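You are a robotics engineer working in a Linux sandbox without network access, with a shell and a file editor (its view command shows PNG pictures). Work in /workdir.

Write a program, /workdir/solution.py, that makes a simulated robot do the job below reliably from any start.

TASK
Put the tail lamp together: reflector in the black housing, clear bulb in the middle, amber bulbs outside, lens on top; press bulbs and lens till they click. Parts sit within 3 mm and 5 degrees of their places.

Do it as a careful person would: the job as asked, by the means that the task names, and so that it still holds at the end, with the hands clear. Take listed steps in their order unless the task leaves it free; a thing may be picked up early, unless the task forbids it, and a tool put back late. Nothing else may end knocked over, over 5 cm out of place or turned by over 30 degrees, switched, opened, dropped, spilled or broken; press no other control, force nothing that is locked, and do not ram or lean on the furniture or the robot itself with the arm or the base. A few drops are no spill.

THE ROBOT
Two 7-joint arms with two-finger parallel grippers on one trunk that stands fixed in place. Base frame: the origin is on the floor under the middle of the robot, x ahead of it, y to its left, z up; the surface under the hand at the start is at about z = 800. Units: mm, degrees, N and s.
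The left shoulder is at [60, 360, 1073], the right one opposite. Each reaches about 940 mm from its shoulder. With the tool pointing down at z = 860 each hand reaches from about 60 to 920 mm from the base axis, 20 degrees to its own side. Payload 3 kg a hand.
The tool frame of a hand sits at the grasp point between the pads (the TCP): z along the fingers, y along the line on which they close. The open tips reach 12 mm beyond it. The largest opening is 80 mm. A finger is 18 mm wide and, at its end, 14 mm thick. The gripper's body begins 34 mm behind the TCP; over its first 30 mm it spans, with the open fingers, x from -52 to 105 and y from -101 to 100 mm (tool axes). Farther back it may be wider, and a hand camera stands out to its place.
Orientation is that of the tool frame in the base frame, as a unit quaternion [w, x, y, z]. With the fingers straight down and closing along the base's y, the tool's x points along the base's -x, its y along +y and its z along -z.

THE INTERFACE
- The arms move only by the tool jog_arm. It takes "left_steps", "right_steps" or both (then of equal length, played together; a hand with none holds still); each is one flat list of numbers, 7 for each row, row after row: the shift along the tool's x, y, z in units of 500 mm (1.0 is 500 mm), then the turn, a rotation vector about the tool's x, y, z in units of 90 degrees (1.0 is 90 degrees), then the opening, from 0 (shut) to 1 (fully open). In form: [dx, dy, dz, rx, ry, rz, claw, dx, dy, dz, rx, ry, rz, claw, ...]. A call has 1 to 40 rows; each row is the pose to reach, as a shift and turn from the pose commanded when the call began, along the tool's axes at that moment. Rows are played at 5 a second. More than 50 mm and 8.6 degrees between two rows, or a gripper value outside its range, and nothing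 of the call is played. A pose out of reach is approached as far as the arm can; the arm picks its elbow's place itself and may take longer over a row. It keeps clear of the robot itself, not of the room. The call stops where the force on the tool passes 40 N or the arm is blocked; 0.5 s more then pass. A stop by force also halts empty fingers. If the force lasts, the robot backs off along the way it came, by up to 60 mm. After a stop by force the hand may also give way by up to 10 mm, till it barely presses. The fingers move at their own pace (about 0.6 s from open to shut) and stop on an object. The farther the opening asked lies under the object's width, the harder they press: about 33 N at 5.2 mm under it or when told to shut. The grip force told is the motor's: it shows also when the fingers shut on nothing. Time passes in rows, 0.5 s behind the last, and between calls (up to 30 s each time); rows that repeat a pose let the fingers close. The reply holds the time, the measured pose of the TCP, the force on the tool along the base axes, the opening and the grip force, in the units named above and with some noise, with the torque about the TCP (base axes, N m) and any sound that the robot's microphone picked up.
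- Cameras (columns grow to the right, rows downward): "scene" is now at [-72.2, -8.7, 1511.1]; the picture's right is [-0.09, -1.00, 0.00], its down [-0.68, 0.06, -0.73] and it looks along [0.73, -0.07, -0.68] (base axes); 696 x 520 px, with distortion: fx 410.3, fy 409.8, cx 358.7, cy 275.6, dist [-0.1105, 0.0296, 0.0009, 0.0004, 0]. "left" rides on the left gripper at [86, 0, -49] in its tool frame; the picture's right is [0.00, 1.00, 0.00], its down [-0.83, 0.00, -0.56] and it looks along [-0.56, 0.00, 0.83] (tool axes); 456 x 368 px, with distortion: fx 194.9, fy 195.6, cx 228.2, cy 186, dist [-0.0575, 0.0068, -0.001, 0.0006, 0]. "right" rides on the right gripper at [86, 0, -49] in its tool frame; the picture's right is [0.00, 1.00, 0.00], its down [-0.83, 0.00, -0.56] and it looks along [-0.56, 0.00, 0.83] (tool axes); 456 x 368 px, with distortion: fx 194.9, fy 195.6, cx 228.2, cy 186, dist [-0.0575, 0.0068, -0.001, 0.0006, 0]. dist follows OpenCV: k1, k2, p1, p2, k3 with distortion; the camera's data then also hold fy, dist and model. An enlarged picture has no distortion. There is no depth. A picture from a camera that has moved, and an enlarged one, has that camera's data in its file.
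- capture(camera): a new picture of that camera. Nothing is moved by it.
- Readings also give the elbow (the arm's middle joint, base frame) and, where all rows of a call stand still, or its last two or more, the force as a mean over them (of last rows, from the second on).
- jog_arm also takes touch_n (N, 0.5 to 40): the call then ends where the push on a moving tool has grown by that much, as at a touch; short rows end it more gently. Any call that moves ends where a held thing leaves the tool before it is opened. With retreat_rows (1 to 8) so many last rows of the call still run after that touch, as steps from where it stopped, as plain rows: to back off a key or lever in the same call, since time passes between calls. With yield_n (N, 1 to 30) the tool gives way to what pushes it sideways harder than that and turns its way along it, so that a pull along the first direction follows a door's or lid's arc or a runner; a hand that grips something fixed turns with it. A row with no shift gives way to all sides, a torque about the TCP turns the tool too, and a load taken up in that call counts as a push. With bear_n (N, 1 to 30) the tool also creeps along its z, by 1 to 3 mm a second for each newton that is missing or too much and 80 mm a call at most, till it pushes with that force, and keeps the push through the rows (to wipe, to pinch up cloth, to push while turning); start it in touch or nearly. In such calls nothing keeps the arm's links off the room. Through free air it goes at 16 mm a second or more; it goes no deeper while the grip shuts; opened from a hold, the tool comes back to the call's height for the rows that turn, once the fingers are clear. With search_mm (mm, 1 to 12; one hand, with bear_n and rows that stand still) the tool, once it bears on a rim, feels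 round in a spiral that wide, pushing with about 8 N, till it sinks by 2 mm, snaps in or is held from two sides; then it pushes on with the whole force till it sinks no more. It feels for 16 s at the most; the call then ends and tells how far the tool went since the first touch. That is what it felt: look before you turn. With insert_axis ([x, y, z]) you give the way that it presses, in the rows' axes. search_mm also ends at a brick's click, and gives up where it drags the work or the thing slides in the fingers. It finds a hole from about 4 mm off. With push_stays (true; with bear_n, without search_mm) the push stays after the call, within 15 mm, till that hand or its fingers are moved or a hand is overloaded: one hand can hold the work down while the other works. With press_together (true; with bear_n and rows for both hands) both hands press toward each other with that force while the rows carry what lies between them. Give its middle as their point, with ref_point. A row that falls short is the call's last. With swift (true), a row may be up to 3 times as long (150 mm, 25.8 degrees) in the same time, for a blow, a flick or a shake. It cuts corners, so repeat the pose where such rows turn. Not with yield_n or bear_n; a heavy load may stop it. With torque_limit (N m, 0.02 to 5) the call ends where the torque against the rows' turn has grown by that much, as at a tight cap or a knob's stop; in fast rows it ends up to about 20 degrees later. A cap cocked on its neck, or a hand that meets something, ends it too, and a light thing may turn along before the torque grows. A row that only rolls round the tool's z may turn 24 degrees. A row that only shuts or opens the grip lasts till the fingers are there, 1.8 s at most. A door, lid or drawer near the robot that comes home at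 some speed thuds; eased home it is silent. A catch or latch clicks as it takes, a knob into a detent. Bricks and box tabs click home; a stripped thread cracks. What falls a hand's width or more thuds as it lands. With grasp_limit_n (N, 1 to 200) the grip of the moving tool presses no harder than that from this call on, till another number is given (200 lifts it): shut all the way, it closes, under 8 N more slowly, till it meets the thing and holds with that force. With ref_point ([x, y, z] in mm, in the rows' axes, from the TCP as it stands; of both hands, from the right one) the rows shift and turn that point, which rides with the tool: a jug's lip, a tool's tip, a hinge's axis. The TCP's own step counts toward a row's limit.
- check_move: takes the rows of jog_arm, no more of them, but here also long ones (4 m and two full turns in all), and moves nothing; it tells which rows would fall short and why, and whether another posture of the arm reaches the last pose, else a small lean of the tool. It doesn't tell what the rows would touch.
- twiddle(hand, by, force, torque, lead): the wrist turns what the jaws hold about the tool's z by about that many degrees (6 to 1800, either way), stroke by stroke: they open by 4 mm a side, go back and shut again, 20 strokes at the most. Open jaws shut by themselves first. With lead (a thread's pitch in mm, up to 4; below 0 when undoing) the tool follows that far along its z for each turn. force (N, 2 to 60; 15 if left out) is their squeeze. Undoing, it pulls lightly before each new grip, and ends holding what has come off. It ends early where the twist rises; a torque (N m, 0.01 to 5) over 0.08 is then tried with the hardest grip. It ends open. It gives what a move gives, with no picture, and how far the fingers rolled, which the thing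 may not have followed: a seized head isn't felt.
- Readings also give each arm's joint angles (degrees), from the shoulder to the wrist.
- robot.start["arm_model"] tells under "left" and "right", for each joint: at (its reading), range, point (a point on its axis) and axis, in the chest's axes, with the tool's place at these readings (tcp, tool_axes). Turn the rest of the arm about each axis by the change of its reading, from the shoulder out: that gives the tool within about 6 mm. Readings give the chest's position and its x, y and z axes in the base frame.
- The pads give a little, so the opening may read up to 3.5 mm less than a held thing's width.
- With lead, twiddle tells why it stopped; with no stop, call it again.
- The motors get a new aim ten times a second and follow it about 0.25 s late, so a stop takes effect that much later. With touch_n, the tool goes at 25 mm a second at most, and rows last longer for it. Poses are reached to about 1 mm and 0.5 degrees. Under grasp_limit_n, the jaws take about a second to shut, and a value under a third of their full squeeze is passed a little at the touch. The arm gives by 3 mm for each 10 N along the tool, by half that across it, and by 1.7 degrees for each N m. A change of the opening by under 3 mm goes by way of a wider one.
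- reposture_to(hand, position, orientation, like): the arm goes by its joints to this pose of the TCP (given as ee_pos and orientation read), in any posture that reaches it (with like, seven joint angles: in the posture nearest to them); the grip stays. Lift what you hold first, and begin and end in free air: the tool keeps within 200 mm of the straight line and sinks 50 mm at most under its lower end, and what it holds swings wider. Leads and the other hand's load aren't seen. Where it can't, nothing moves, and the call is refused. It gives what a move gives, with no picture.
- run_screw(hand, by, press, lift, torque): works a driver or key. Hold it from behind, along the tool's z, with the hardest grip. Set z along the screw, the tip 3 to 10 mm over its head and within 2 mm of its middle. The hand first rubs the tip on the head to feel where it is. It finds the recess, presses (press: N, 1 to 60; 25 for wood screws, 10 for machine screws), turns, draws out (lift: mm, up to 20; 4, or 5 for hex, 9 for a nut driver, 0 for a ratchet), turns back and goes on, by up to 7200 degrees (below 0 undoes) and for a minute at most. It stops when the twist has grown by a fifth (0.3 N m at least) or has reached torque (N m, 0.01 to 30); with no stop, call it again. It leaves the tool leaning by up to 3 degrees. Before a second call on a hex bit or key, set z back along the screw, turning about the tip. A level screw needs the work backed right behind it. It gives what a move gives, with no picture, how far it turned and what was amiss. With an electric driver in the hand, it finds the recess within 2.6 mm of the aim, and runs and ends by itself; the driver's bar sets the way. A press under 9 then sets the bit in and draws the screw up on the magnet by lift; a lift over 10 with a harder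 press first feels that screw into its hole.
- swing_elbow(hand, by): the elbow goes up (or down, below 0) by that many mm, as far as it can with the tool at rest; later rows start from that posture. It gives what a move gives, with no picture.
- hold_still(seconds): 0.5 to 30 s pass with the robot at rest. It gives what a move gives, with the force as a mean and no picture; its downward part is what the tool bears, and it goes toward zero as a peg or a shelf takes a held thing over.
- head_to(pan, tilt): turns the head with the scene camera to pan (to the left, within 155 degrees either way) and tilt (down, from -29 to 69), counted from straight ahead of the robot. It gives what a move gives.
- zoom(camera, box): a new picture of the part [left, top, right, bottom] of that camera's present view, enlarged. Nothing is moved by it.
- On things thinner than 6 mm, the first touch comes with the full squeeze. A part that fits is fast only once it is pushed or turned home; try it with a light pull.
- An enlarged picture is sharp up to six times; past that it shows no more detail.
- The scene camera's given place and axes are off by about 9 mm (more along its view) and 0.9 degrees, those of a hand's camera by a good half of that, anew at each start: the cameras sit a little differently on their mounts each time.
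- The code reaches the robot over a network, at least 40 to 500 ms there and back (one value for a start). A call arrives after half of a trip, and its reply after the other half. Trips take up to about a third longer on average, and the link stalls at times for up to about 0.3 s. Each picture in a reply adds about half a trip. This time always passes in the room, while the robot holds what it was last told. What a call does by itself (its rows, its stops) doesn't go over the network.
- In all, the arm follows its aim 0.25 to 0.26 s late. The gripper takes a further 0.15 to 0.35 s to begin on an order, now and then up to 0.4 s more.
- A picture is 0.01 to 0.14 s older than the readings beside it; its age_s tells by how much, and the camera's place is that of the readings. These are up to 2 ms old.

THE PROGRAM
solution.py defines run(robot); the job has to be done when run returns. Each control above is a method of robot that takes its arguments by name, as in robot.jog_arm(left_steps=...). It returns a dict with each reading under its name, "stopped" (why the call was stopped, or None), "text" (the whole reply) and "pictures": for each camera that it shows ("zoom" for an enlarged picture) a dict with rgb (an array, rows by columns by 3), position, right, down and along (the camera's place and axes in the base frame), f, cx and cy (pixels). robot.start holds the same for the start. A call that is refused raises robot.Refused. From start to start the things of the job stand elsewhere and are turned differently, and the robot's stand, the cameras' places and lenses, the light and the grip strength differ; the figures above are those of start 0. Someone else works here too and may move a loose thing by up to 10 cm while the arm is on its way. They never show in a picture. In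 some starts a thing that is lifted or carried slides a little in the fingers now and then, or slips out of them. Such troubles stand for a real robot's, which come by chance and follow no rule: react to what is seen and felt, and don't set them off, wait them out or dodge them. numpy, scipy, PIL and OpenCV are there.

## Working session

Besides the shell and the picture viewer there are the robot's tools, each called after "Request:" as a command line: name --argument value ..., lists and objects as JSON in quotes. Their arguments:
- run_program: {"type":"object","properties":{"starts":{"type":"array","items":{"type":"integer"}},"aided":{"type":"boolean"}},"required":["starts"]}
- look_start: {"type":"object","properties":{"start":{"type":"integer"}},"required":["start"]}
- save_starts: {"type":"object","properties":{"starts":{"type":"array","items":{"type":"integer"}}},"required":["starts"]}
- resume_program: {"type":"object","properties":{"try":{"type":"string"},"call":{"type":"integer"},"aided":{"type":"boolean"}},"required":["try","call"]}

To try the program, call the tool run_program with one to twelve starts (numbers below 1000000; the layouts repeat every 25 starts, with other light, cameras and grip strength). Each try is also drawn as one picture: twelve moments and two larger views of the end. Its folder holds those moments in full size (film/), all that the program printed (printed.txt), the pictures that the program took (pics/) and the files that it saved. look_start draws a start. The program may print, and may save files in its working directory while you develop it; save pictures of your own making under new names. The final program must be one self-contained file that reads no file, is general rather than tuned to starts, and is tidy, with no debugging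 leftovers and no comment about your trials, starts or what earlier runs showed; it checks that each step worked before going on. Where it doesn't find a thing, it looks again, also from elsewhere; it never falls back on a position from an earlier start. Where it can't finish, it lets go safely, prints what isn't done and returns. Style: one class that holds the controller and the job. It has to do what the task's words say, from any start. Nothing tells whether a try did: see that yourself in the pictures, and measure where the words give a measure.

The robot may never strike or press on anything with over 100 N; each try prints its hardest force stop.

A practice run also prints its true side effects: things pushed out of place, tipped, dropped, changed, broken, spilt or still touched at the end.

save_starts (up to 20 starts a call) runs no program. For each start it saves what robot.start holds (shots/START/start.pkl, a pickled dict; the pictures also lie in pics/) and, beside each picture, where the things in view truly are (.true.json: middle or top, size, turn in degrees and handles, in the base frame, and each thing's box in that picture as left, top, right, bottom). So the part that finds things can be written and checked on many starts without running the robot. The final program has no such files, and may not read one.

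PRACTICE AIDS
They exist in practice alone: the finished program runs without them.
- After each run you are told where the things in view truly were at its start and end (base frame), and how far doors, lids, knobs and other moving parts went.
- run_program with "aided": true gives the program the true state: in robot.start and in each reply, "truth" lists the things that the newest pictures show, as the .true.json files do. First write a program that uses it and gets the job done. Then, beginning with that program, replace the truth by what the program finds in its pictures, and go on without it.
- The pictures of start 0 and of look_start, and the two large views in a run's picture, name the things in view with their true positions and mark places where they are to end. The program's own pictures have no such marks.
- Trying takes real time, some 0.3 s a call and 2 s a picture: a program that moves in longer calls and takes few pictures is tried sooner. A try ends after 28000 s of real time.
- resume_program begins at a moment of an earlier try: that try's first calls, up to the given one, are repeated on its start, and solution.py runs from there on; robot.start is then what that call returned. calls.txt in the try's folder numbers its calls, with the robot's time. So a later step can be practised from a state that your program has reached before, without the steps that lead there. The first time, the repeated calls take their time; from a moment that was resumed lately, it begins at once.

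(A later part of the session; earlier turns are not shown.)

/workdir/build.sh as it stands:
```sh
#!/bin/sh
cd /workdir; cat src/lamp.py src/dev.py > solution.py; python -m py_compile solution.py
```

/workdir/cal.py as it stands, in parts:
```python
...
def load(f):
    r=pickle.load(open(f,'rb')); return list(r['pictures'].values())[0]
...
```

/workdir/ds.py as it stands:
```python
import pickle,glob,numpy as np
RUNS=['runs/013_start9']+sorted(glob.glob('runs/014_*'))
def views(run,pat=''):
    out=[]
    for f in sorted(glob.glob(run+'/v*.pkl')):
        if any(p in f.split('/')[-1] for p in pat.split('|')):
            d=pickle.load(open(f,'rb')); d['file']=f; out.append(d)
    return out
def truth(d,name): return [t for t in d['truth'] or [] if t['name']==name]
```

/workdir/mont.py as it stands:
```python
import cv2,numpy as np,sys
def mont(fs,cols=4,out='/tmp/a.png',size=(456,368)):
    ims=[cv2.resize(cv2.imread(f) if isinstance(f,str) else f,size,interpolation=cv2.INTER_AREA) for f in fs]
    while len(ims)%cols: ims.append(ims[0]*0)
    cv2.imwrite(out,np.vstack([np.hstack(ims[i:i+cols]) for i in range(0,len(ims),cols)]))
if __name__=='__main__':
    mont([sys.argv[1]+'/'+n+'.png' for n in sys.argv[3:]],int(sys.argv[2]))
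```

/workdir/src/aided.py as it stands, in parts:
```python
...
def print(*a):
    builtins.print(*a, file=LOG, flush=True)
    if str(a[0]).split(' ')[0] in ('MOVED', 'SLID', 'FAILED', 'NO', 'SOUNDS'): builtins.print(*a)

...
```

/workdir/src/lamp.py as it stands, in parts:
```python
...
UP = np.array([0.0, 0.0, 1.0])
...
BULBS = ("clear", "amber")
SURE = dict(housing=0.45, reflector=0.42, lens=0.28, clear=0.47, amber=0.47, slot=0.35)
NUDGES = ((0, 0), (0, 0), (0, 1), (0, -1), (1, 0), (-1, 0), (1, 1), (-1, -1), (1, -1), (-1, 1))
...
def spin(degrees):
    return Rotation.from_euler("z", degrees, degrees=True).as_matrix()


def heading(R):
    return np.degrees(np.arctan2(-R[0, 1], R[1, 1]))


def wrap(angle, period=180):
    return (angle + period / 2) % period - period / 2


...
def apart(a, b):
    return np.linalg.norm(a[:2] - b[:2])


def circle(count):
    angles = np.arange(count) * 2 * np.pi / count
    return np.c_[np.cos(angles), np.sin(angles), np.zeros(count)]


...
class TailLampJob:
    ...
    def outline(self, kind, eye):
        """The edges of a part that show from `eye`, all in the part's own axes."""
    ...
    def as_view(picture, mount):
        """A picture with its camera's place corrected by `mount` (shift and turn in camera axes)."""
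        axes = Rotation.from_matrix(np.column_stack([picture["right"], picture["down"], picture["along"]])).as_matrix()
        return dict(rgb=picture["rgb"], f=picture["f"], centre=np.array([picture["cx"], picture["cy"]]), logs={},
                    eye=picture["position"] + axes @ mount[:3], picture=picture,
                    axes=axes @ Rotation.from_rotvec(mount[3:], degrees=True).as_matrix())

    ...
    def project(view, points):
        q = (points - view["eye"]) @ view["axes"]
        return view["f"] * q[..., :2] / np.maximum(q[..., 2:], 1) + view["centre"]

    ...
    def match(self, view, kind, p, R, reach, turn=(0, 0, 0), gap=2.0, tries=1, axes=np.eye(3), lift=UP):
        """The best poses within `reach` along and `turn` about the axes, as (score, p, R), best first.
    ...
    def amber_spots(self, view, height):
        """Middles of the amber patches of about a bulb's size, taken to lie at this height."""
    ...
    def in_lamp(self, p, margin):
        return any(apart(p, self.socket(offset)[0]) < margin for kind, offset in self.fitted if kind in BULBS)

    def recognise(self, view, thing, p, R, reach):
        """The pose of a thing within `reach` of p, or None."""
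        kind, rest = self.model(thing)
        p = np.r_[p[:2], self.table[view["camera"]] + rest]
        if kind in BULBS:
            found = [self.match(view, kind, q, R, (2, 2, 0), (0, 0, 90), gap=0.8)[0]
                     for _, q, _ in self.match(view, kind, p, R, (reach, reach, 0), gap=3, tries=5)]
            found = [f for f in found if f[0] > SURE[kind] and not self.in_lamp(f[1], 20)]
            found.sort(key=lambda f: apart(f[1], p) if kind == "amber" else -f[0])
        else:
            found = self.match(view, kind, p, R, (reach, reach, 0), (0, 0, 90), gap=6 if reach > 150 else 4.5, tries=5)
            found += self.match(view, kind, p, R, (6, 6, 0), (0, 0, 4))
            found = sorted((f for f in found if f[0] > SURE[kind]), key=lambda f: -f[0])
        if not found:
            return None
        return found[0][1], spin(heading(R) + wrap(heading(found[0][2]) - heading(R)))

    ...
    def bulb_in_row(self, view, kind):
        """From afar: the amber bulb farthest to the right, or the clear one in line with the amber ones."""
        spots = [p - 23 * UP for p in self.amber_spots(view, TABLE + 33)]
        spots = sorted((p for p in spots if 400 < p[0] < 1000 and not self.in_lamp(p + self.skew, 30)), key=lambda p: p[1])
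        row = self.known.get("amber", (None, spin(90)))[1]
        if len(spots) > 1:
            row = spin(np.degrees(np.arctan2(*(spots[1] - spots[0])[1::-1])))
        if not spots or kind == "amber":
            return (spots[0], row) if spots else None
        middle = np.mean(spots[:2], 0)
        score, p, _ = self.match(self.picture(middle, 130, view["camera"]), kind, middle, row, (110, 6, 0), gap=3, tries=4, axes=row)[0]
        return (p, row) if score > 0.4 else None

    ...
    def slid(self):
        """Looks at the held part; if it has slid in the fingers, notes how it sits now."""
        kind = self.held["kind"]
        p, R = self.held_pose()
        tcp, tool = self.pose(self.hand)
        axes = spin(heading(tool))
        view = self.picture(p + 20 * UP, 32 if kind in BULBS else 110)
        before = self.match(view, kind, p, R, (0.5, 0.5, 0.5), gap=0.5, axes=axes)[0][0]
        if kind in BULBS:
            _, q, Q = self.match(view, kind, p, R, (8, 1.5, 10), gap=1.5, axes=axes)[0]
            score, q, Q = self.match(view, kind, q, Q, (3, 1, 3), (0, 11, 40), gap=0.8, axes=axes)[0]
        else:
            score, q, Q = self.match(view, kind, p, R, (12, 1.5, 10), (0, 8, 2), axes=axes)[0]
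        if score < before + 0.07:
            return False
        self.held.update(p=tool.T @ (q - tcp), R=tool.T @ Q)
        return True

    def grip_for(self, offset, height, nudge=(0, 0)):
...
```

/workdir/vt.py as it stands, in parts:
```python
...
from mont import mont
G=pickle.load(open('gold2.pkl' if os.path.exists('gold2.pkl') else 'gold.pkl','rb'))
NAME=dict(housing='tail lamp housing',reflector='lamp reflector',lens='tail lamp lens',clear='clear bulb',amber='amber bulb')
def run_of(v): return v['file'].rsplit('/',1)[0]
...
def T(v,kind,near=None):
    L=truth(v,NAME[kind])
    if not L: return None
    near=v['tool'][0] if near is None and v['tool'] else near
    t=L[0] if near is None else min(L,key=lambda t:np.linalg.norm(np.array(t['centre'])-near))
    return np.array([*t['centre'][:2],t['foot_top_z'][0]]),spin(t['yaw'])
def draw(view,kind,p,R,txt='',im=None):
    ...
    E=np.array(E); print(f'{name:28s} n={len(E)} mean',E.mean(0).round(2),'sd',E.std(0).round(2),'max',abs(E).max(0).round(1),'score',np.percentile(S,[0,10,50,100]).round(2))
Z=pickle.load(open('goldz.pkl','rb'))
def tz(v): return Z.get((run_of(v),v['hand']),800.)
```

```bash
cd /workdir && cut -c1-190 runs/015_start0/log.txt | head -300 | grep -v "^    [0-9.]* [lr]  " | cut -c1-200
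```

```text
> search (lamp)
> survey (lamp)
    pic 1 search:lamp_survey:lamp
      match housing (330, 330, 0) (0.63 [760.02 -99.75 800.  ] yaw86.4) tilt0.0 [0.37, 0.36]
      match housing (6, 6, 0) (0.06 [686.   -64.22 800.  ] yaw86.6) tilt0.0 []
< survey True
> search (reflector)
> survey (reflector)
    pic 2 search:reflector_survey:reflector
      match reflector (330, 330, 0) (0.68 [621.24 -12.9  800.  ] yaw26.0) tilt0.0 [0.46, 0.16]
      match reflector (6, 6, 0) (0.02 [674.   -63.05 800.  ] yaw91.2) tilt0.0 []
< survey True
> search (amber)
> survey (amber)
    pic 3 search:amber_survey:amber
< survey True
> search (clear)
> survey (clear)
    pic 4 search:clear_survey:clear
    pic 5 search:clear_survey:clear
      match clear (110, 6, 0) (0.63 [824.78  41.1  810.  ] yaw92.8) tilt0.0 [0.25, 0.2]
< survey True
> search (lens)
> survey (lens)
    pic 6 search:lens_survey:lens
      match lens (330, 330, 0) (0.56 [ 627.46 -183.52  800.  ] yaw69.7) tilt0.0 [0.13, 0.12]
      match lens (6, 6, 0) (0.06 [685.92 -54.   800.  ] yaw89.2) tilt0.0 []
< survey True
> calibrate ()
    pic 7 calibrate
      match housing (120, 120, 0) (0.66 [ 747.68 -118.03  800.  ] yaw85.5) tilt0.0 [0.38, 0.37]
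      match housing (6, 6, 0) (0.12 [ 754.02 -100.55  800.  ] yaw85.2) tilt0.0 []
    pic 8 calibrate
      match housing (120, 120, 0) (0.65 [ 748.18 -117.36  800.  ] yaw85.5) tilt0.0 [0.4, 0.36]
      match housing (6, 6, 0) (0.65 [ 748.2  -117.36  800.  ] yaw85.5) tilt0.0 []
    pic 9 calibrate
      match housing (120, 120, 0) (0.74 [ 744.94 -118.03  800.  ] yaw85.5) tilt0.0 [0.44, 0.42]
      match housing (6, 6, 0) (0.74 [ 744.95 -117.96  800.  ] yaw85.5) tilt0.0 []
    pic 10 calibrate
      match housing (120, 120, 0) (0.73 [ 745.11 -118.37  800.  ] yaw85.5) tilt0.0 [0.43, 0.43]
      match housing (6, 6, 0) (0.73 [ 745.09 -118.33  800.  ] yaw85.5) tilt0.0 []
    pic 11 calibrate
      match housing (120, 120, 0) (0.72 [ 745.53 -119.72  800.  ] yaw85.5) tilt0.0 [0.43, 0.42]
      match housing (6, 6, 0) (0.72 [ 745.56 -119.77  800.  ] yaw85.5) tilt0.0 []
    pic 12 calibrate
      match housing (120, 120, 0) (0.73 [ 745.28 -119.89  800.  ] yaw85.5) tilt0.0 [0.44, 0.43]
      match housing (6, 6, 0) (0.73 [ 745.23 -119.8   800.  ] yaw85.5) tilt0.0 []
> solve_mount (housing 800.00)
< solve_mount ([  -0.6    -2.45   -0.79   -0.24    0.05    0.09  746.52 -118.84  799.85   85.38] 0.20)
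> fit (reflector 0)
> pick (reflector 0)
> plan (reflector 0)
< plan (right 26.02 0 85.38)
> approach (reflector 26.02 0 0)
    pic 13 pick:reflector_approach:reflector
      match reflector (65, 65, 0) (0.60 [610.38 -29.68 799.85] yaw24.9) tilt0.0 [0.39, 0.33]
      match reflector (6, 6, 0) (0.60 [610.34 -29.69 799.85] yaw24.9) tilt0.0 []
    pic 14 pick:reflector_approach:reflector
      match reflector (65, 65, 0) (0.60 [609.83 -29.43 799.85] yaw24.9) tilt0.0 [0.29, 0.26]
      match reflector (6, 6, 0) (0.60 [609.81 -29.46 799.85] yaw24.9) tilt0.0 []
    55.0 r {'touch_n': 4} [609.2, -28.7, 826.2] F [-0.2, 0.3, -0.5] M [0.0, 0.01, 0.04] op 65.5 0.1 q47 106.1 0.9   
    56.0 r {'touch_n': 4} [610.2, -28.9, 826.1] F [-0.2, 0.8, -1.1] M [-0.01, 0.02, 0.01] op 65.5 0.1 q47 106.1 0.5   
    57.0 r {'touch_n': 4} [608.9, -28.4, 825.7] F [0.9, -0.6, -0.2] M [-0.01, 0.02, -0.01] op 65.5 0.1 q47 106.3 0.5   
    58.0 r {'touch_n': 4} [609.5, -29.2, 825.5] F [0.1, 0.9, -0.6] M [-0.03, 0.03, -0.02] op 65.5 0.1 q47 106.0 0.9   
    pic 15 pick:reflector_approach:reflector
      match reflector (65, 65, 0) (0.55 [610.15 -29.8  799.85] yaw24.9) tilt0.0 [0.33, 0.28]
      match reflector (6, 6, 0) (0.55 [610.19 -29.76 799.85] yaw24.9) tilt0.0 []
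< approach True
    60.2 r {'grasp_limit_n': 20} [609.6, -29.2, 825.6] F [-0.1, -0.6, 0.1] M [-0.05, 0.0, -0.02] op 48.3 18.9 q47 106.0 0.8   
    pic 16 fit:reflector_pick:reflector
      match reflector (10, 10, 0) (0.50 [610.56 -30.31 799.85] yaw24.9) tilt0.0 []
      match reflector (6, 6, 0) (0.50 [610.49 -30.29 799.85] yaw24.9) tilt0.0 []
   held [-0.37 -1.26 25.75] yaw24.9 24.924999999999997
> lower_in (0)
> sight_lamp (0)
    pic 17 lower_in_sight_lamp
      match housing (135, 135, 0) (0.69 [ 746.19 -119.17  799.85] yaw85.4) tilt0.0 [0.42, 0.39]
      match housing (6, 6, 0) (0.69 [ 746.15 -119.21  799.85] yaw85.3) tilt0.0 []
> slid ()
    pic 18 lower_in_slid
      match reflector (0.5, 0.5, 0.5) (0.44 [ 622.   -110.58  904.65] yaw85.2) tilt0.5 []
      match reflector (12, 1.5, 10) (0.59 [ 621.15 -110.56  904.8 ] yaw85.3) tilt0.4 []
< slid True
   held [ 0.18  0.09 26.11] yaw85.3
    72.5 r {'touch_n': 4} [745.8, -121.0, 859.1] F [0.7, 0.4, -1.0] M [0.0, 0.0, 0.02] op 48.3 18.2 q47 81.6 -67.2   
> slid ()
    pic 19 lower_in_slid
      match reflector (0.5, 0.5, 0.5) (0.63 [ 745.72 -121.44  833.3 ] yaw85.3) tilt0.4 []
      match reflector (12, 1.5, 10) (0.63 [ 745.71 -121.51  833.3 ] yaw85.3) tilt0.5 []
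< slid False
    74.0 r {'touch_n': 4} [745.9, -120.1, 852.0] F [-0.1, 0.2, -0.3] M [-0.02, 0.02, -0.02] op 48.3 18.4 q47 81.4 -67.1   
    75.0 r {'touch_n': 4} [746.9, -119.2, 851.7] F [-0.2, 0.5, -0.1] M [-0.02, -0.02, 0.01] op 48.3 18.2 q47 81.2 -67.4   
    76.0 r {'touch_n': 4} [746.0, -119.1, 853.2] F [1.3, -0.7, -0.9] M [0.01, 0.0, -0.02] op 48.3 18.7 q47 81.6 -67.3   
    78.7 r {'touch_n': 4} [745.9, -119.9, 838.1] F [-0.3, -0.5, -0.6] M [0.03, 0.0, 0.02] op 48.3 18.2 q47 81.5 -67.2   
< lower_in True
> sits_in_lamp (reflector 8.00)
    pic 20 fit:reflector_sits_in_lamp:reflector
      match reflector (8, 8, 8) (0.66 [ 745.92 -120.12  808.13] yaw85.2) tilt0.2 []
< sits_in_lamp True
> fit (clear 0)
> pick (clear 0)
> plan (clear 0)
< plan (right 187.78 -25 180.31)
> approach (clear 187.78 -25 0)
    pic 21 pick:clear_approach:clear
      match clear (50, 50, 0) (0.66 [813.43  21.45 809.85] yaw92.8) tilt0.0 [0.4, 0.13]
      match clear (2, 2, 0) (0.66 [813.49  21.51 809.85] yaw91.5) tilt0.0 []
    pic 22 pick:clear_approach:clear
      match clear (50, 50, 0) (0.68 [813.49  21.51 809.85] yaw91.5) tilt0.0 [0.18, 0.16]
      match clear (2, 2, 0) (0.68 [813.43  21.51 809.85] yaw91.9) tilt0.0 []
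    93.6 r {'touch_n': 4} [809.7, 20.5, 848.3] F [-0.5, 0.3, 0.0] M [0.0, 0.01, -0.03] op 30.1 0.1 q47 63.2 -143.9   
    94.6 r {'touch_n': 4} [807.9, 20.5, 848.3] F [0.4, 0.0, -0.2] M [-0.03, -0.04, -0.02] op 30.1 0.1 q47 63.9 -143.7   
    95.6 r {'touch_n': 4} [807.9, 20.4, 848.2] F [-0.1, 0.4, -0.5] M [0.03, 0.04, 0.02] op 30.1 0.2 q47 63.9 -143.7   
    96.5 r {'touch_n': 4} [808.1, 20.2, 847.0] F [0.8, 0.3, -0.3] M [-0.01, 0.04, -0.02] op 30.1 0.1 q47 64.3 -144.3   
    97.5 r {'touch_n': 4} [808.5, 20.3, 847.2] F [0.4, -0.4, 0.0] M [-0.02, -0.01, -0.01] op 30.1 0.0 q47 64.1 -144.4   
    pic 23 pick:clear_approach:clear
      match clear (10, 10, 0) (0.74 [813.33  21.41 809.85] yaw91.9) tilt0.0 []
      match clear (2, 2, 0) (0.74 [813.33  21.41 809.85] yaw91.9) tilt0.0 []
      match clear (2, 2, 0) (0.74 [813.33  21.41 809.85] yaw91.9) tilt0.0 []
      match clear (2, 2, 0) (0.74 [813.33  21.41 809.85] yaw91.9) tilt0.0 []
      match clear (2, 2, 0) (0.74 [813.33  21.41 809.85] yaw91.9) tilt0.0 []
      match clear (2, 2, 0) (0.74 [813.32  21.4  809.85] yaw91.9) tilt0.0 []
< approach True
    99.4 r {'grasp_limit_n': 15} [808.8, 20.3, 847.5] F [-0.4, -0.7, -0.2] M [0.0, -0.04, 0.01] op 19.2 12.9 q47 63.7 -144.3   
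    pic 24 fit:clear_pick:clear
      match clear (10, 10, 0) (0.73 [813.67  19.92 809.85] yaw91.9) tilt0.0 []
      match clear (2, 2, 0) (0.73 [813.73  19.92 809.85] yaw91.5) tilt0.0 []
      match clear (2, 2, 0) (0.73 [813.68  19.88 809.85] yaw91.1) tilt0.0 []
      match clear (2, 2, 0) (0.73 [813.72  19.88 809.85] yaw91.1) tilt0.0 []
      match clear (2, 2, 0) (0.73 [813.68  19.91 809.85] yaw91.5) tilt0.0 []
      match clear (2, 2, 0) (0.73 [813.68  19.91 809.85] yaw91.5) tilt0.0 []
   held [-11.58   0.98  36.14] yaw91.5 187.78202298372423
> lower_in (0)
> sight_lamp (0)
    pic 25 lower_in_sight_lamp
      match reflector (135, 135, 0) (0.68 [ 745.89 -120.31  807.85] yaw85.2) tilt0.0 [0.41, 0.4]
      match reflector (6, 6, 0) (0.68 [ 745.92 -120.31  807.85] yaw85.3) tilt0.0 []
> centre_on_slot (0)
    pic 26 lower_in_centre_on_slot
      match slot (2.5, 2.5, 0) (0.76 [ 746.16 -119.94  799.85] yaw85.3) tilt0.0 []
> slid ()
    pic 27 lower_in_slid
      match clear (0.5, 0.5, 0.5) (0.63 [ 731.54 -118.32  864.35] yaw85.5) tilt0.3 []
      match clear (8, 1.5, 10) (0.63 [ 731.51 -118.32  864.25] yaw85.5) tilt0.3 []
      match clear (3, 1, 3) (0.63 [ 731.33 -118.33  864.25] yaw84.6) tilt0.5 []
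< slid False
    109.1 r {'touch_n': 4} [742.5, -118.3, 862.8] F [-1.1, -0.1, -0.3] M [-0.01, 0.02, -0.01] op 19.2 12.2 q47 102.7 -137.8   
> slid ()
    pic 28 lower_in_slid
      match clear (0.5, 0.5, 0.5) (0.69 [ 747.13 -118.8   825.07] yaw85.5) tilt0.3 []
      match clear (8, 1.5, 10) (0.69 [ 747.07 -118.8   824.96] yaw85.5) tilt0.3 []
      match clear (3, 1, 3) (0.69 [ 747.19 -118.8   825.38] yaw85.5) tilt0.5 []
< slid False
    110.9 r {'touch_n': 4} [742.2, -118.4, 855.8] F [-0.2, -0.1, -0.9] M [0.02, -0.02, 0.0] op 19.2 12.5 q47 102.5 -137.4   
    111.8 r {'touch_n': 4} [742.4, -118.3, 857.0] F [0.9, 0.3, -0.3] M [-0.03, 0.02, 0.0] op 19.2 12.2 q47 102.5 -137.4   
    112.8 r {'touch_n': 4} [742.0, -119.4, 857.5] F [-0.5, 0.3, -1.1] M [-0.01, 0.02, 0.01] op 19.2 12.4 q47 102.5 -137.0   
    113.8 r {'touch_n': 4} [741.1, -120.1, 857.7] F [0.4, -0.4, -0.2] M [0.01, -0.03, 0.01] op 19.2 12.5 q47 102.8 -137.0   
    114.7 r {'touch_n': 4} [741.2, -119.2, 856.4] F [-0.2, 0.8, 0.0] M [-0.02, -0.01, 0.04] op 19.2 12.7 q47 102.7 -137.4   
    116.5 r {'touch_n': 4} [740.5, -118.7, 848.9] F [-0.2, 0.7, 1.4] M [0.03, 0.0, 0.01] op 19.2 13.2 q47 102.6 -136.9   
< lower_in True
> press_bulb (0)
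    pic 29 fit:clear_press_bulb
      match reflector (10, 10, 0) (0.65 [ 745.78 -120.1   807.85] yaw85.2) tilt0.0 []
      match reflector (6, 6, 0) (0.65 [ 745.78 -120.09  807.85] yaw85.3) tilt0.0 []
    122.8 r {'touch_n': 4} [735.9, -120.5, 866.7] F [-1.0, 0.5, -0.8] M [-0.01, -0.01, -0.02] op 0.1 18.8 q47 104.3 -137.2   
    123.8 r {'touch_n': 4} [736.1, -120.4, 865.7] F [-0.7, 0.1, -0.4] M [0.02, 0.02, -0.01] op 0.1 18.8 q47 104.2 -136.5   
    125.6 r {'touch_n': 3} [735.8, -120.2, 860.3] F [-1.0, 1.3, 1.0] M [0.0, 0.0, 0.01] op 0.1 19.2 q47 104.2 -137.4 stopped in row 6 (right hand): the force snap 
> press ()
> fit (amber -50)
> pick (amber -50)
> plan (amber -50)
< plan (right 187.74 -35 180.22)
> approach (amber 187.74 -35 0)
    pic 30 pick:amber_approach:amber
      match amber (50, 50, 0) (0.42 [827.55  62.93 809.85] yaw92.7) tilt0.0 [0.37, 0.36]
      match amber (2, 2, 0) (0.38 [810.57 109.26 809.85] yaw90.6) tilt0.0 []
      match amber (2, 2, 0) (0.36 [812.1   65.42 809.85] yaw91.9) tilt0.0 []
> search (amber)
    pic 31 approach:amber_search:amber
      match amber (135, 135, 0) (0.34 [900.21   8.27 809.85] yaw92.7) tilt0.0 [0.25, 0.23]
    pic 32 approach:amber_search:amber
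      match amber (135, 135, 0) (0.35 [928.26 144.66 809.85] yaw92.7) tilt0.0 [0.31, 0.31]
      match amber (2, 2, 0) (0.35 [928.32 144.23 809.85] yaw102.9) tilt0.0 []
      match amber (2, 2, 0) (0.31 [810.52 108.96 809.85] yaw94.0) tilt0.0 []
      match amber (2, 2, 0) (0.31 [812.24  65.35 809.85] yaw93.6) tilt0.0 []
> survey (amber)
    pic 33 search:amber_survey:amber
< survey True
< approach False
> plan (amber -50)
< plan (right 188.07 -35 180.22)
> approach (amber 188.07 -35 0)
    pic 34 pick:amber_approach:amber
      match amber (50, 50, 0) (0.34 [810.58 109.04 809.85] yaw93.1) tilt0.0 [0.33, 0.12]
      match amber (2, 2, 0) (0.34 [810.58 109.04 809.85] yaw93.1) tilt0.0 []
      match amber (2, 2, 0) (0.33 [812.04  65.26 809.85] yaw93.1) tilt0.0 []
> search (amber)
    pic 35 approach:amber_search:amber
      match amber (135, 135, 0) (0.26 [810.58 109.14 809.85] yaw93.1) tilt0.0 [0.23, 0.13]
    pic 36 approach:amber_search:amber
      match amber (135, 135, 0) (0.38 [921.06 144.35 809.85] yaw93.1) tilt0.0 [0.31, 0.31]
      match amber (2, 2, 0) (0.38 [921.24 144.35 809.85] yaw47.1) tilt0.0 []
      match amber (2, 2, 0) (0.31 [812.23  65.26 809.85] yaw93.1) tilt0.0 []
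      match amber (2, 2, 0) (0.31 [810.57 109.12 809.85] yaw96.4) tilt0.0 []
> survey (amber)
    pic 37 search:amber_survey:amber
< survey True
< approach False
> plan (amber -50)
< plan (right 188.07 -35 180.22)
> approach (amber 188.07 -35 0)
    pic 38 pick:amber_approach:amber
      match amber (50, 50, 0) (0.36 [810.53 109.2  809.85] yaw93.1) tilt0.0 [0.35, 0.09]
      match amber (2, 2, 0) (0.36 [810.53 109.14 809.85] yaw91.8) tilt0.0 []
      match amber (2, 2, 0) (0.35 [812.05  65.36 809.85] yaw90.3) tilt0.0 []
> search (amber)
    pic 39 approach:amber_search:amber
      match amber (135, 135, 0) (0.26 [810.64 109.33 809.85] yaw93.1) tilt0.0 [0.23, 0.12]
    pic 40 approach:amber_search:amber
      match amber (135, 135, 0) (0.39 [921.57 143.87 809.85] yaw93.1) tilt0.0 [0.32, 0.32]
      match amber (2, 2, 0) (0.39 [921.63 143.93 809.85] yaw44.6) tilt0.0 []
      match amber (2, 2, 0) (0.32 [812.53  65.76 809.85] yaw94.3) tilt0.0 []
      match amber (2, 2, 0) (0.32 [810.87 109.07 809.85] yaw93.5) tilt0.0 []
> survey (amber)
    pic 41 search:amber_survey:amber
< survey True
< approach False
> plan (amber -50)
< plan (right 187.86 -35 180.22)
> approach (amber 187.86 -35 0)
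    pic 42 pick:amber_approach:amber
      match amber (50, 50, 0) (0.39 [804.2   24.06 809.85] yaw92.9) tilt0.0 [0.36, 0.34]
      match amber (2, 2, 0) (0.36 [810.48 109.45 809.85] yaw91.2) tilt0.0 []
      match amber (2, 2, 0) (0.35 [812.    65.56 809.85] yaw90.5) tilt0.0 []
> search (amber)
    pic 43 approach:amber_search:amber
      match amber (135, 135, 0) (0.25 [810.31 109.36 809.85] yaw92.9) tilt0.0 [0.23, 0.13]
    pic 44 approach:amber_search:amber
      match amber (135, 135, 0) (0.39 [921.57 144.12 809.85] yaw92.9) tilt0.0 [0.31, 0.31]
      match amber (2, 2, 0) (0.40 [921.63 144.24 809.85] yaw45.6) tilt0.0 []
      match amber (2, 2, 0) (0.32 [810.82 109.04 809.85] yaw95.0) tilt0.0 []
      match amber (2, 2, 0) (0.31 [812.29  65.34 809.85] yaw95.0) tilt0.0 []
> survey (amber)
    pic 45 search:amber_survey:amber
< survey True
< approach False
```

```bash
cd /workdir && python - <<'EOF'
s=open('src/lamp.py').read()
s=s.replace('''            found = [self.match(view, kind, q, R, (2, 2, 0), (0, 0, 90), gap=0.8)[0]
                     for _, q, _ in self.match(view, kind, p, R, (reach, reach, 0), gap=3, tries=5)]
            found = [f for f in found if f[0] > SURE[kind] and not self.in_lamp(f[1], 20)]
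''','''            if kind == "amber":
                spots = [spot - 25 * UP for spot in self.amber_spots(view, p[2] + 25) if apart(spot, p) < 1.4 * reach + 5]
                found = [self.match(view, kind, spot, R, (8, 8, 0), gap=1)[0] for spot in spots]
            else:
                found = self.match(view, kind, p, R, (reach, reach, 0), gap=3, tries=1 + reach // 15)
            found = [self.match(view, kind, q, R, (2, 2, 0), (0, 0, 90), gap=0.8)[0] for _, q, _ in found]
            found = [f for f in found if f[0] > SURE[kind] and not self.in_lamp(f[1], 20)]
''').replace('amber=0.47','amber=0.2')
s=s.replace('''        """Looks at the held part; if it has slid in the fingers, notes how it sits now."""''','''        """Looks at the held part and notes how it sits in the fingers now; tells whether it has slid."""''')
s=s.replace('''        before = self.match(view, kind, p, R, (0.5, 0.5, 0.5), gap=0.5, axes=axes)[0][0]
        if kind in BULBS:
            _, q, Q = self.match(view, kind, p, R, (8, 1.5, 10), gap=1.5, axes=axes)[0]
            score, q, Q = self.match(view, kind, q, Q, (3, 1, 3), (0, 11, 40), gap=0.8, axes=axes)[0]
        else:
            score, q, Q = self.match(view, kind, p, R, (12, 1.5, 10), (0, 8, 2), axes=axes)[0]
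        if score < before + 0.07:
            return False
        self.held.update(p=tool.T @ (q - tcp), R=tool.T @ Q)
        return True
''','''        stayed = self.match(view, kind, p, R, (1, 2, 0), gap=0.6, axes=axes)[0]
        if kind in BULBS:
            _, q, Q = self.match(view, kind, p, R, (8, 2, 10), gap=1.5, axes=axes)[0]
            moved = self.match(view, kind, q, Q, (3, 1, 3), (0, 11, 40), gap=0.8, axes=axes)[0]
        else:
            moved = self.match(view, kind, p, R, (12, 2, 10), (0, 8, 2), axes=axes)[0]
        slid = moved[0] > stayed[0] + 0.06
        _, q, Q = moved if slid else stayed
        self.held.update(p=tool.T @ (q - tcp), R=tool.T @ Q)
        return slid
''')
open('src/lamp.py','w').write(s)
EOF
cat > off.py <<'EOF'
import sys; sys.path.insert(0,'src')
from lamp import *
import lamp,pickle,glob,time
from ds import views,truth,RUNS
from mont import mont
np.set_printoptions(suppress=True,linewidth=200,precision=2)
class R0: start=pickle.load(open('/workdir/shots/0/start.pkl','rb'))
J=TailLampJob(R0)
G=pickle.load(open('gold2.pkl','rb')); Z=pickle.load(open('goldz.pkl','rb'))
NAME=dict(housing='tail lamp housing',reflector='lamp reflector',lens='tail lamp lens',clear='clear bulb',amber='amber bulb')
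def V(v):
    k=(v['file'].rsplit('/',1)[0],v['hand']); J.table[v['hand']]=Z.get(k,800.)
    return dict(J.as_view(v['view'],G.get(k,np.zeros(6))),camera=v['hand'])
def T(v,kind,near=None):
    L=[t for t in v['truth'] or [] if t['name']==NAME[kind]]
    if not L: return None
    near=v['tool'][0] if near is None and v['tool'] else near
    t=L[0] if near is None else min(L,key=lambda t:np.linalg.norm(np.array(t['centre'])-near))
    return np.array([*t['centre'][:2],t['foot_top_z'][0]]),spin(t['yaw'])
def W(run,pat=''):
    out=[]
    for f in sorted(glob.glob(f'runs/{run}/w*.pkl')):
        if any(p in f.split('/')[-1] for p in pat.split('|')):
            d=pickle.load(open(f,'rb')); d['file']=f; d['view'].update(rgb=d['view']['picture']['rgb'],logs={}); out.append(d)
    return out
def draw(view,kind,p,R,im=None,col=(0,255,0)):
    im=view['rgb'][...,::-1].copy() if im is None else im; m=J.outline(kind,(view['eye']-p)@R)
    for u in J.project(view,m[:,:3]@R.T+p): cv2.circle(im,tuple(int(a*8) for a in np.clip(u,-1e4,1e4)),6,col,-1,cv2.LINE_AA,3)
    return im
def label(im,txt): im=np.ascontiguousarray(im); cv2.putText(im,txt,(3,14),0,.45,(0,255,255),1); return im
def show(run,pat='',cols=5,size=(365,298),out='/tmp/a.png'):
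    mont([label(cv2.resize(d['view']['rgb'][...,::-1].copy(),size,interpolation=cv2.INTER_AREA),d['file'].split('/')[-1][1:-4]) for d in W(run,pat)],cols,size=size,out=out)
if __name__=='__main__': show(*sys.argv[1:3])
EOF
cat > t8.py <<'EOF'
from off import *
rng=np.random.default_rng(1); S={}
m0=J.match
def spy(*a,**k):
    f=m0(*a,**k); S.setdefault('all',[]).append(f[0]); return f
J.match=spy
for kind,pats,reach in [('amber','amber_at70',50),('amber','amber_at30',50),('amber','amber_at0|amber_grip',10),('clear','clear_at70',50),('clear','clear_at0|clear_grip',10),('reflector','reflector_at',65),('lens','lens_at',65)]:
    sc=[];E=[]
    for r in RUNS:
        for v in views(r,pats):
            t=T(v,kind)
            if t is None: continue
            S['all']=[]; f=J.recognise(V(v),kind,t[0]+rng.uniform(-.3,.3,3)*reach,spin(rng.uniform(-8,8))@t[1],reach)
            if f is None or apart(f[0],t[0])>2.6: print('  miss',v['file'],f and f[0]-t[0],[round(x[0],2) for x in S['all']]); continue
            sc.append(max(x[0] for x in S['all'] if apart(x[1],f[0])<.5)); E.append(wrap(heading(f[1])-heading(t[1])))
    print(pats,len(sc),np.percentile(sc,[0,10,50]),'yaw',np.std(E).round(1),np.abs(E).max().round(1))
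EOF
python t8.py; ./build.sh
```

```text
amber_at70 22 [0.35 0.38 0.45] yaw 1.3 2.9
amber_at30 22 [0.4  0.42 0.48] yaw 1.5 2.9
amber_at0|amber_grip 44 [0.54 0.58 0.62] yaw 1.1 2.4
clear_at70 11 [0.6  0.61 0.67] yaw 0.7 1.3
clear_at0|clear_grip 22 [0.66 0.68 0.71] yaw 0.6 1.4
  miss runs/014_start108/v07_reflector_at30.pkl None [0.35, 0.05]
reflector_at 41 [0.48 0.57 0.64] yaw 0.3 0.5
  miss runs/013_start9/v52_lens_at0.pkl None [0.28, 0.12]
lens_at 35 [0.39 0.44 0.56] yaw 0.3 0.8
```

```bash
cd /workdir && python - <<'EOF'
s=open('src/lamp.py').read()
s=s.replace('''            found += self.match(view, kind, p, R, (6, 6, 0), (0, 0, 4))
            found = sorted((f for f in found if f[0] > SURE[kind]), key=lambda f: -f[0])
''','''            found += self.match(view, kind, p, R, (6, 6, 0), (0, 0, 4))
            found = [f for f in found if f[0] > SURE[kind] * (0.65 if apart(f[1], p) < 3 else 1)]
            found.sort(key=lambda f: -f[0])
''')
open('src/lamp.py','w').write(s)
EOF
./build.sh
```

```text
(no output)
```

Request:
run_program --starts '[0,102,105,108]' --aided true

```text
start 0: the program ran to its end; ended at 274 s after 188 calls; force stops 0; side effects: none; picture: runs/016_start0/film.png
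truly, at the start (base frame, mm): tail lamp housing middle [746.0, -118.0, 812.0], turned -94.0 degrees; lamp reflector middle [610.0, -29.0, 813.0], turned -155.0 degrees; amber bulb middle [812.0, 66.0, 830.0], turned -88.0 degrees; clear bulb middle [813.0, 22.0, 830.0], turned -88.0 degrees; amber bulb middle [810.0, 110.0, 830.0], turned -88.0 degrees; tail lamp lens middle [612.0, -200.0, 815.0], turned -112.0 degrees; bulb block middle [812.0, 66.0, 809.0], turned -88.0 degrees; used spark plug middle [840.0, -251.0, 810.0], turned -102.0 degrees; new spark plug middle [840.0, -303.0, 810.0], turned -82.0 degrees; long engine bolt middle [839.0, -110.0, 808.0], turned -80.0 degrees
truly, at the end (base frame, mm): tail lamp housing middle [746.0, -118.0, 812.0], turned -95.0 degrees; lamp reflector middle [747.0, -118.0, 821.0], turned -95.0 degrees; amber bulb middle [742.0, -168.0, 829.0], turned -95.0 degrees; clear bulb middle [746.0, -118.0, 829.0], turned -95.0 degrees; amber bulb middle [810.0, 110.0, 830.0], turned -88.0 degrees; tail lamp lens middle [612.0, -200.0, 815.0], turned -112.0 degrees
truly, parts that move: vice jaw slides from 0 (shut) to 60 (open) mm: 36 at the start, 36 to 36 on the way, 36 at the end; vice handle turns from 0 (shut) to 5400 (open) degrees: 3240 at the start, 3240 to 3240 on the way, 3240 at the end; battery pack latch turns from 0 (shut) to 14 (open) degrees: -0 at the start, -0 to -0 on the way, -0 at the end; spark plug tester button slides from 0 (shut) to 3 (open) mm: -0 at the start, -0 to -0 on the way, -0 at the end; contact arm of the spark plug tester turns from 0 (shut) to 108 (open) degrees: 108 at the start, 108 to 108 on the way, 108 at the end
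Stopped: the left hand's camera could not be calibrated. Not fitted: amber, lens
['REACH', 'REACH', 'REACH', 'REACH', 'search lamp', 'REACH', 'REACH', 'REACH', 'REACH', 'search lamp', 'REACH', 'REACH', 'REACH', 'REACH', 'search lamp', 'REACH', 'REACH', 'REACH', 'REACH', 'search lamp'] t=274 cpu=75 pics=66

start 102: the program ran to its end; ended at 287 s after 193 calls; force stops 0; side effects: none; picture: runs/016_start102/film.png
truly, at the start (base frame, mm): tail lamp housing middle [752.0, -152.0, 812.0], turned -87.0 degrees; lamp reflector middle [605.0, 31.0, 813.0], turned -72.0 degrees; amber bulb middle [803.0, 67.0, 830.0], turned -94.0 degrees; clear bulb middle [801.0, 23.0, 830.0], turned -94.0 degrees; amber bulb middle [806.0, 111.0, 830.0], turned -94.0 degrees; tail lamp lens middle [671.0, -322.0, 815.0], turned 166.0 degrees; new spark plug middle [840.0, -303.0, 810.0], turned -82.0 degrees; used spark plug middle [840.0, -251.0, 810.0], turned -102.0 degrees; bulb block middle [803.0, 67.0, 809.0], turned -94.0 degrees; blue rag middle [866.0, -392.0, 803.0], its own corners [[794.0, -336.0, 803.0], [814.0, -464.0, 803.0], [940.0, -448.0, 805.0], [921.0, -320.0, 804.0]], 100% lying open; long engine bolt middle [839.0, -110.0, 808.0], turned -80.0 degrees; battery pack latch middle [845.0, -500.0, 831.0], turned to -0.0 degrees (shut 0.0, open 14.0); vice jaw middle [950.0, 144.0, 868.0], slid to 36.0 (shut 0.0, open 60.0); wire brush middle [930.0, -200.0, 820.0], turned -87.0 degrees; vice handle middle [950.0, 153.0, 852.0], turned to 3240.0 degrees (shut 0.0, open 5400.0)
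truly, at the end (base frame, mm): tail lamp housing middle [750.0, -151.0, 812.0], turned -87.0 degrees; lamp reflector middle [750.0, -150.0, 821.0], turned -87.0 degrees; amber bulb middle [753.0, -201.0, 829.0], turned -89.0 degrees; clear bulb middle [750.0, -151.0, 829.0], turned -88.0 degrees; amber bulb middle [806.0, 111.0, 830.0], turned -94.0 degrees; tail lamp lens middle [671.0, -322.0, 815.0], turned 166.0 degrees
truly, parts that move: battery pack latch turns from 0 (shut) to 14 (open) degrees: -0 at the start, -0 to -0 on the way, -0 at the end; vice jaw slides from 0 (shut) to 60 (open) mm: 36 at the start, 36 to 36 on the way, 36 at the end; vice handle turns from 0 (shut) to 5400 (open) degrees: 3240 at the start, 3240 to 3240 on the way, 3240 at the end; spark plug tester button slides from 0 (shut) to 3 (open) mm: -0 at the start, -0 to -0 on the way, -0 at the end; contact arm of the spark plug tester turns from 0 (shut) to 108 (open) degrees: 108 at the start, 108 to 108 on the way, 108 at the end
Stopped: the left hand's camera could not be calibrated. Not fitted: amber, lens
['retry reflector', 'slid reflector', 'REACH', 'REACH', 'REACH', 'REACH', 'search lamp', 'REACH', 'REACH', 'REACH', 'REACH', 'search lamp', 'REACH', 'REACH', 'REACH', 'REACH', 'search lamp', 'REACH', 'REACH', 'REACH', 'REACH', 'search lamp'] t=286 cpu=78 pics=69

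start 105: the program ran to its end; ended at 352 s after 191 calls; force stops 0; side effects: none; picture: runs/016_start105/film.png
truly, at the start (base frame, mm): tail lamp housing middle [746.0, -209.0, 812.0], turned -87.0 degrees; lamp reflector middle [658.0, -98.0, 813.0], turned 92.0 degrees; amber bulb middle [779.0, -35.0, 830.0], turned -94.0 degrees; clear bulb middle [776.0, -79.0, 830.0], turned -94.0 degrees; amber bulb middle [783.0, 9.0, 830.0], turned -94.0 degrees; tail lamp lens middle [659.0, -407.0, 815.0], turned -103.0 degrees; bulb block middle [779.0, -35.0, 809.0], turned -94.0 degrees; vice jaw middle [950.0, 44.0, 868.0], slid to 36.0 (shut 0.0, open 60.0); vice handle middle [950.0, 53.0, 852.0], turned to 3240.0 degrees (shut 0.0, open 5400.0)
truly, at the end (base frame, mm): tail lamp housing middle [751.0, -210.0, 812.0], turned -87.0 degrees; lamp reflector middle [752.0, -209.0, 821.0], turned 93.0 degrees; amber bulb middle [754.0, -260.0, 829.0], turned -86.0 degrees; clear bulb middle [751.0, -210.0, 829.0], turned -87.0 degrees; amber bulb middle [748.0, -160.0, 829.0], turned -87.0 degrees; tail lamp lens middle [751.0, -210.0, 840.0], turned -86.0 degrees
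truly, parts that move: vice jaw slides from 0 (shut) to 60 (open) mm: 36 at the start, 36 to 36 on the way, 36 at the end; vice handle turns from 0 (shut) to 5400 (open) degrees: 3240 at the start, 3240 to 3240 on the way, 3240 at the end; spark plug tester button slides from 0 (shut) to 3 (open) mm: -0 at the start, -0 to -0 on the way, -0 at the end; contact arm of the spark plug tester turns from 0 (shut) to 108 (open) degrees: 108 at the start, 108 to 108 on the way, 108 at the end
The tail lamp is together.
['slid reflector', 'slid amber', 'slid lens'] t=352 cpu=56 pics=58

start 108: the program ran to its end; ended at 294 s after 208 calls; force stops 0; side effects: none; picture: runs/016_start108/film.png
truly, at the start (base frame, mm): tail lamp housing middle [753.0, -102.0, 812.0], turned 140.0 degrees; lamp reflector middle [615.0, -136.0, 813.0], turned 122.0 degrees; amber bulb middle [700.0, 71.0, 830.0], turned -39.0 degrees; clear bulb middle [734.0, 43.0, 830.0], turned -39.0 degrees; amber bulb middle [666.0, 99.0, 830.0], turned -39.0 degrees; tail lamp lens middle [751.0, -325.0, 815.0], turned -58.0 degrees; vice jaw middle [711.0, 208.0, 868.0], slid to 36.0 (shut 0.0, open 60.0); vice handle middle [705.0, 214.0, 852.0], turned to 3240.0 degrees (shut 0.0, open 5400.0); parts scale tare button middle [671.0, 508.0, 979.0], slid to -0.0 (shut 0.0, open 2.0); bulb block middle [700.0, 71.0, 809.0], turned -39.0 degrees; long engine bolt middle [812.0, -50.0, 808.0], turned -35.0 degrees; used spark plug middle [913.0, -149.0, 810.0], turned -57.0 degrees; drive boss middle [933.0, 85.0, 837.0], turned -45.0 degrees; parts scale middle [693.0, 608.0, 969.0], turned -45.0 degrees; new spark plug middle [949.0, -186.0, 810.0], turned -37.0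 degrees
truly, at the end (base frame, mm): tail lamp housing middle [754.0, -102.0, 812.0], turned 140.0 degrees; lamp reflector middle [754.0, -102.0, 821.0], turned 140.0 degrees; amber bulb middle [792.0, -134.0, 829.0], turned -40.0 degrees; clear bulb middle [754.0, -102.0, 829.0], turned -40.0 degrees; amber bulb middle [666.0, 99.0, 830.0], turned -39.0 degrees; tail lamp lens middle [751.0, -325.0, 815.0], turned -58.0 degrees; steel parts dish middle [481.0, 707.0, 981.0], turned -45.0 degrees; top tool cabinet drawer middle [517.0, 687.0, 872.0], slid to 0.0 (shut 0.0, open 375.0); parts scale middle [693.0, 608.0, 969.0], turned -45.0 degrees; vice jaw middle [711.0, 208.0, 868.0], slid to 36.0 (shut 0.0, open 60.0); vice handle middle [705.0, 214.0, 852.0], turned to 3240.0 degrees (shut 0.0, open 5400.0); second tool cabinet drawer middle [517.0, 687.0, 779.0], slid to 0.0 (shut 0.0, open 375.0)
truly, parts that move: vice jaw slides from 0 (shut) to 60 (open) mm: 36 at the start, 36 to 36 on the way, 36 at the end; vice handle turns from 0 (shut) to 5400 (open) degrees: 3240 at the start, 3240 to 3240 on the way, 3240 at the end; parts scale tare button slides from 0 (shut) to 2 (open) mm: -0 at the start, -0 to -0 on the way, -0 at the end; top tool cabinet drawer slides from 0 (shut) to 375 (open) mm: 0 at the start, 0 to 0 on the way, 0 at the end; second tool cabinet drawer slides from 0 (shut) to 375 (open) mm: 0 at the start, 0 to 0 on the way, 0 at the end; spark plug tester button slides from 0 (shut) to 3 (open) mm: -0 at the start, -0 to -0 on the way, -0 at the end
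Stopped: the amber part could not be picked. Not fitted: amber, lens
[] t=294 cpu=41 pics=61
```

```bash
cd /workdir && grep -n -A16 "^> calibrate" runs/016_start0/log.txt | tail -17 | cut -c1-330; grep -B14 -A2 "^> calibrate" runs/016_start0/log.txt | tail -17 | cut -c1-200; echo ------; grep -A45 "^> fit (amber 50" runs/016_start108/log.txt | cut -c1-220
```

```text
273:> calibrate ()
274-    178.4 l  [379.0, 399.8, 1089.4] F [-0.2, 0.0, -0.1] M [0.01, 0.03, -0.02] op 80.0 0.0 q47 154.3 -2.9   
275-    182.0 l  [683.7, -60.5, 999.2] F [-0.8, 0.3, -0.5] M [-0.01, 0.01, -0.02] op 80.0 0.1 q47 74.1 -7.3   
276-    pic 39 pick:amber_calibrate
277-      match reflector (120, 120, 0) (0.21 [ 750.43 -118.65  808.  ] yaw85.0) tilt0.0 [0.18, 0.17]
278-      match reflector (6, 6, 0) (0.21 [ 750.42 -118.58  808.  ] yaw85.0) tilt0.0 []
279-    184.3 l  [720.1, -100.5, 922.9] F [0.0, -0.6, -0.7] M [0.06, 0.02, -0.02] op 80.0 0.0 q47 52.7 -6.9   
280-    pic 40 pick:amber_calibrate
281-      match reflector (120, 120, 0) (0.18 [ 748.85 -122.1   808.  ] yaw85.4) tilt0.0 [0.14, 0.11]
282-      match reflector (6, 6, 0) (0.18 [ 748.72 -122.1   808.  ] yaw85.5) tilt0.0 []
283-    186.5 l  [719.3, -103.7, 921.3] F [-0.1, 0.7, -0.2] M [0.04, -0.05, 0.0] op 80.0 0.1 q47 25.8 -28.9   ['row 4 (row 4: the arm is stretched; short by 2.0 mm and 7.0 degrees)']
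284-    pic 41 pick:amber_calibrate
285-      match reflector (120, 120, 0) (0.18 [751.69 -81.82 808.  ] yaw85.4) tilt0.0 [0.17, 0.1]
286-      match reflector (6, 6, 0) (0.20 [ 748.74 -116.55  808.  ] yaw85.4) tilt0.0 []
287-    188.2 l  [718.2, -102.8, 923.9] F [-0.1, -0.9, 0.1] M [-0.01, 0.03, -0.02] op 80.0 0.0 q47 23.1 -30.4   ['row 1 (row 1: the arm is stretched; short by 6.0 mm and 5.0 degrees)']
288-    pic 42 pick:amber_calibrate
289-      match reflector (120, 120, 0) (0.21 [ 747.92 -115.69  808.  ] yaw85.5) tilt0.0 [0.17, 0.16]
    164.1 r {'touch_n': 4} [730.7, -168.6, 862.9] F [-0.1, 0.4, 0.3] M [0.02, -0.01, 0.01] op 0.2 19.0 q47 111.4 -118.8   
    165.1 r {'touch_n': 4} [730.5, -169.7, 862.9] F [-0.5, 1.1, 0.0] M [0.0, 0.0, 0.01] op 0.2 18.8 q47 111.5 -118.8   
    166.1 r {'touch_n': 4} [731.2, -169.7, 863.7] F [-0.3, 0.7, -0.2] M [0.02, 0.02, -0.01] op 0.2 19.3 q47 111.4 -120.4   
    167.7 r {'touch_n': 3} [730.1, -169.2, 859.4] F [0.0, 0.1, 0.6] M [0.0, -0.03, 0.02] op 0.2 20.0 q47 111.4 -119.7 stopped in row 5 (right hand): the force snap 
> press ()
    168.9 r  [730.1, -169.8, 889.2] F [0.1, 0.1, 0.5] M [0.02, -0.02, -0.02] op 0.2 19.5 q47 112.7 -122.5   
    169.9 r  [730.3, -168.6, 900.5] F [0.1, -0.5, -1.7] M [-0.01, 0.01, -0.01] op 0.2 19.5 q47 113.0 -123.7   
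> fit (amber 50)
> pick (amber 50)
> plan (amber 50)
< plan (left -178.06 -15 -184.54)
    171.1 r  [728.9, -168.5, 930.7] F [0.1, -0.4, 0.6] M [0.0, 0.0, 0.04] op 0.2 20.0 q47 114.1 -127.0   
    174.5 r  [546.9, -288.5, 1014.6] F [-0.5, 0.2, -0.7] M [0.01, 0.01, 0.01] op 0.2 19.1 q47 130.4 -62.5   
    177.6 r  [377.1, -399.1, 1091.9] F [-0.3, 0.6, -0.4] M [-0.03, 0.01, 0.04] op 0.2 19.4 q47 154.1 3.1   
> calibrate ()
    178.4 l  [379.0, 399.8, 1089.4] F [-0.2, 0.0, -0.1] M [0.01, 0.03, -0.02] op 80.0 0.0 q47 154.3 -2.9   
    182.0 l  [683.7, -60.5, 999.2] F [-0.8, 0.3, -0.5] M [-0.01, 0.01, -0.02] op 80.0 0.1 q47 74.1 -7.3   
------
> fit (amber 50)
> pick (amber 50)
> plan (amber 50)
< plan (right 214.93 -15 214.69)
    192.6 r  [785.6, -136.4, 900.1] F [-0.4, 0.1, 0.3] M [-0.01, -0.01, 0.01] op 30.0 0.0 q47 86.4 -180.7   
> approach (amber 214.93 -15 0)
    194.7 r  [692.6, 71.9, 914.9] F [-0.6, -0.3, 0.3] M [-0.05, -0.02, -0.02] op 30.0 0.2 q47 84.2 -164.5   
    pic 39 pick:amber_approach:amber
      match amber (8, 8, 0) (0.43 [665.75  99.92 809.17] yaw139.9) tilt0.0 []
      match amber (2, 2, 0) (0.43 [665.75  99.92 809.17] yaw139.5) tilt0.0 []
< approach False
> plan (amber 50)
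< plan (right 214.51 -15 214.69)
    196.1 r  [692.8, 71.5, 914.9] F [-0.2, 0.7, 0.0] M [-0.01, 0.01, -0.01] op 30.0 0.1 q47 84.2 -164.5   
> approach (amber 214.51 -15 0)
    197.3 r  [660.5, 99.2, 917.0] F [-0.8, 0.1, 0.1] M [0.01, 0.01, 0.01] op 30.0 0.1 q47 87.5 -159.6   
    pic 40 pick:amber_approach:amber
      match amber (8, 8, 0) (0.47 [665.55  99.82 809.17] yaw139.5) tilt0.0 []
      match amber (2, 2, 0) (0.47 [665.55  99.82 809.17] yaw138.2) tilt0.0 []
    199.3 r  [661.8, 98.0, 875.5] F [0.4, -0.1, 0.8] M [0.01, 0.0, 0.0] op 30.0 0.2 q47 87.1 -158.4   
    pic 41 pick:amber_approach:amber
      match amber (8, 8, 0) (0.47 [665.61 100.   809.17] yaw138.2) tilt0.0 []
      match amber (2, 2, 0) (0.47 [665.61 100.   809.17] yaw139.9) tilt0.0 []
    201.8 r {'touch_n': 4} [662.8, 98.2, 851.4] F [0.1, -0.3, 1.8] M [0.09, -0.08, 0.04] op 30.0 0.0 q47 86.5 -157.6 stopped in row 5 (right hand): the force  
< approach False
    203.5 r  [664.1, 98.7, 899.5] F [-0.8, -0.6, 0.6] M [0.0, -0.03, -0.01] op 30.0 0.1 q47 86.6 -159.2   
> plan (amber 50)
< plan (right 214.93 -15 214.69)
    204.4 r  [664.0, 98.8, 899.3] F [0.6, 0.4, -0.8] M [0.01, 0.0, 0.03] op 30.0 0.1 q47 86.6 -159.2   
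> approach (amber 214.93 -15 0)
    205.6 r  [662.3, 98.3, 915.9] F [0.4, -0.8, 1.0] M [-0.01, 0.02, 0.05] op 30.0 0.0 q47 87.2 -160.1   
    pic 42 pick:amber_approach:amber
      match amber (8, 8, 0) (0.48 [665.4   99.88 809.17] yaw139.9) tilt0.0 []
      match amber (2, 2, 0) (0.48 [665.4   99.88 809.17] yaw137.4) tilt0.0 []
    207.4 r  [662.9, 98.7, 877.1] F [0.0, 0.2, -0.1] M [0.02, 0.01, 0.0] op 30.0 0.0 q47 86.8 -158.9   
    pic 43 pick:amber_approach:amber
      match amber (8, 8, 0) (0.49 [665.26  99.69 809.17] yaw137.4) tilt0.0 []
      match amber (2, 2, 0) (0.49 [665.26  99.69 809.17] yaw139.5) tilt0.0 []
    209.9 r {'touch_n': 4} [663.2, 97.4, 851.6] F [0.2, 0.2, 1.6] M [-0.02, 0.0, -0.02] op 30.0 0.0 q47 86.5 -158.1 stopped in row 5 (right hand): the force  
< approach False
    211.6 r  [663.0, 97.8, 900.6] F [0.0, -0.2, 0.2] M [0.04, 0.0, -0.03] op 30.0 0.1 q47 87.0 -159.6   
> plan (amber 50)
< plan (right 214.51 -15 214.69)
    212.5 r  [662.9, 97.8, 900.4] F [0.0, 0.4, -0.5] M [0.0, 0.0, 0.03] op 30.0 0.1 q47 87.1 -159.5   
> approach (amber 214.51 -15 0)
    213.6 r  [663.0, 98.5, 917.7] F [0.2, 0.0, -0.3] M [-0.02, 0.0, -0.01] op 30.0 0.0 q47 86.7 -159.6   
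```

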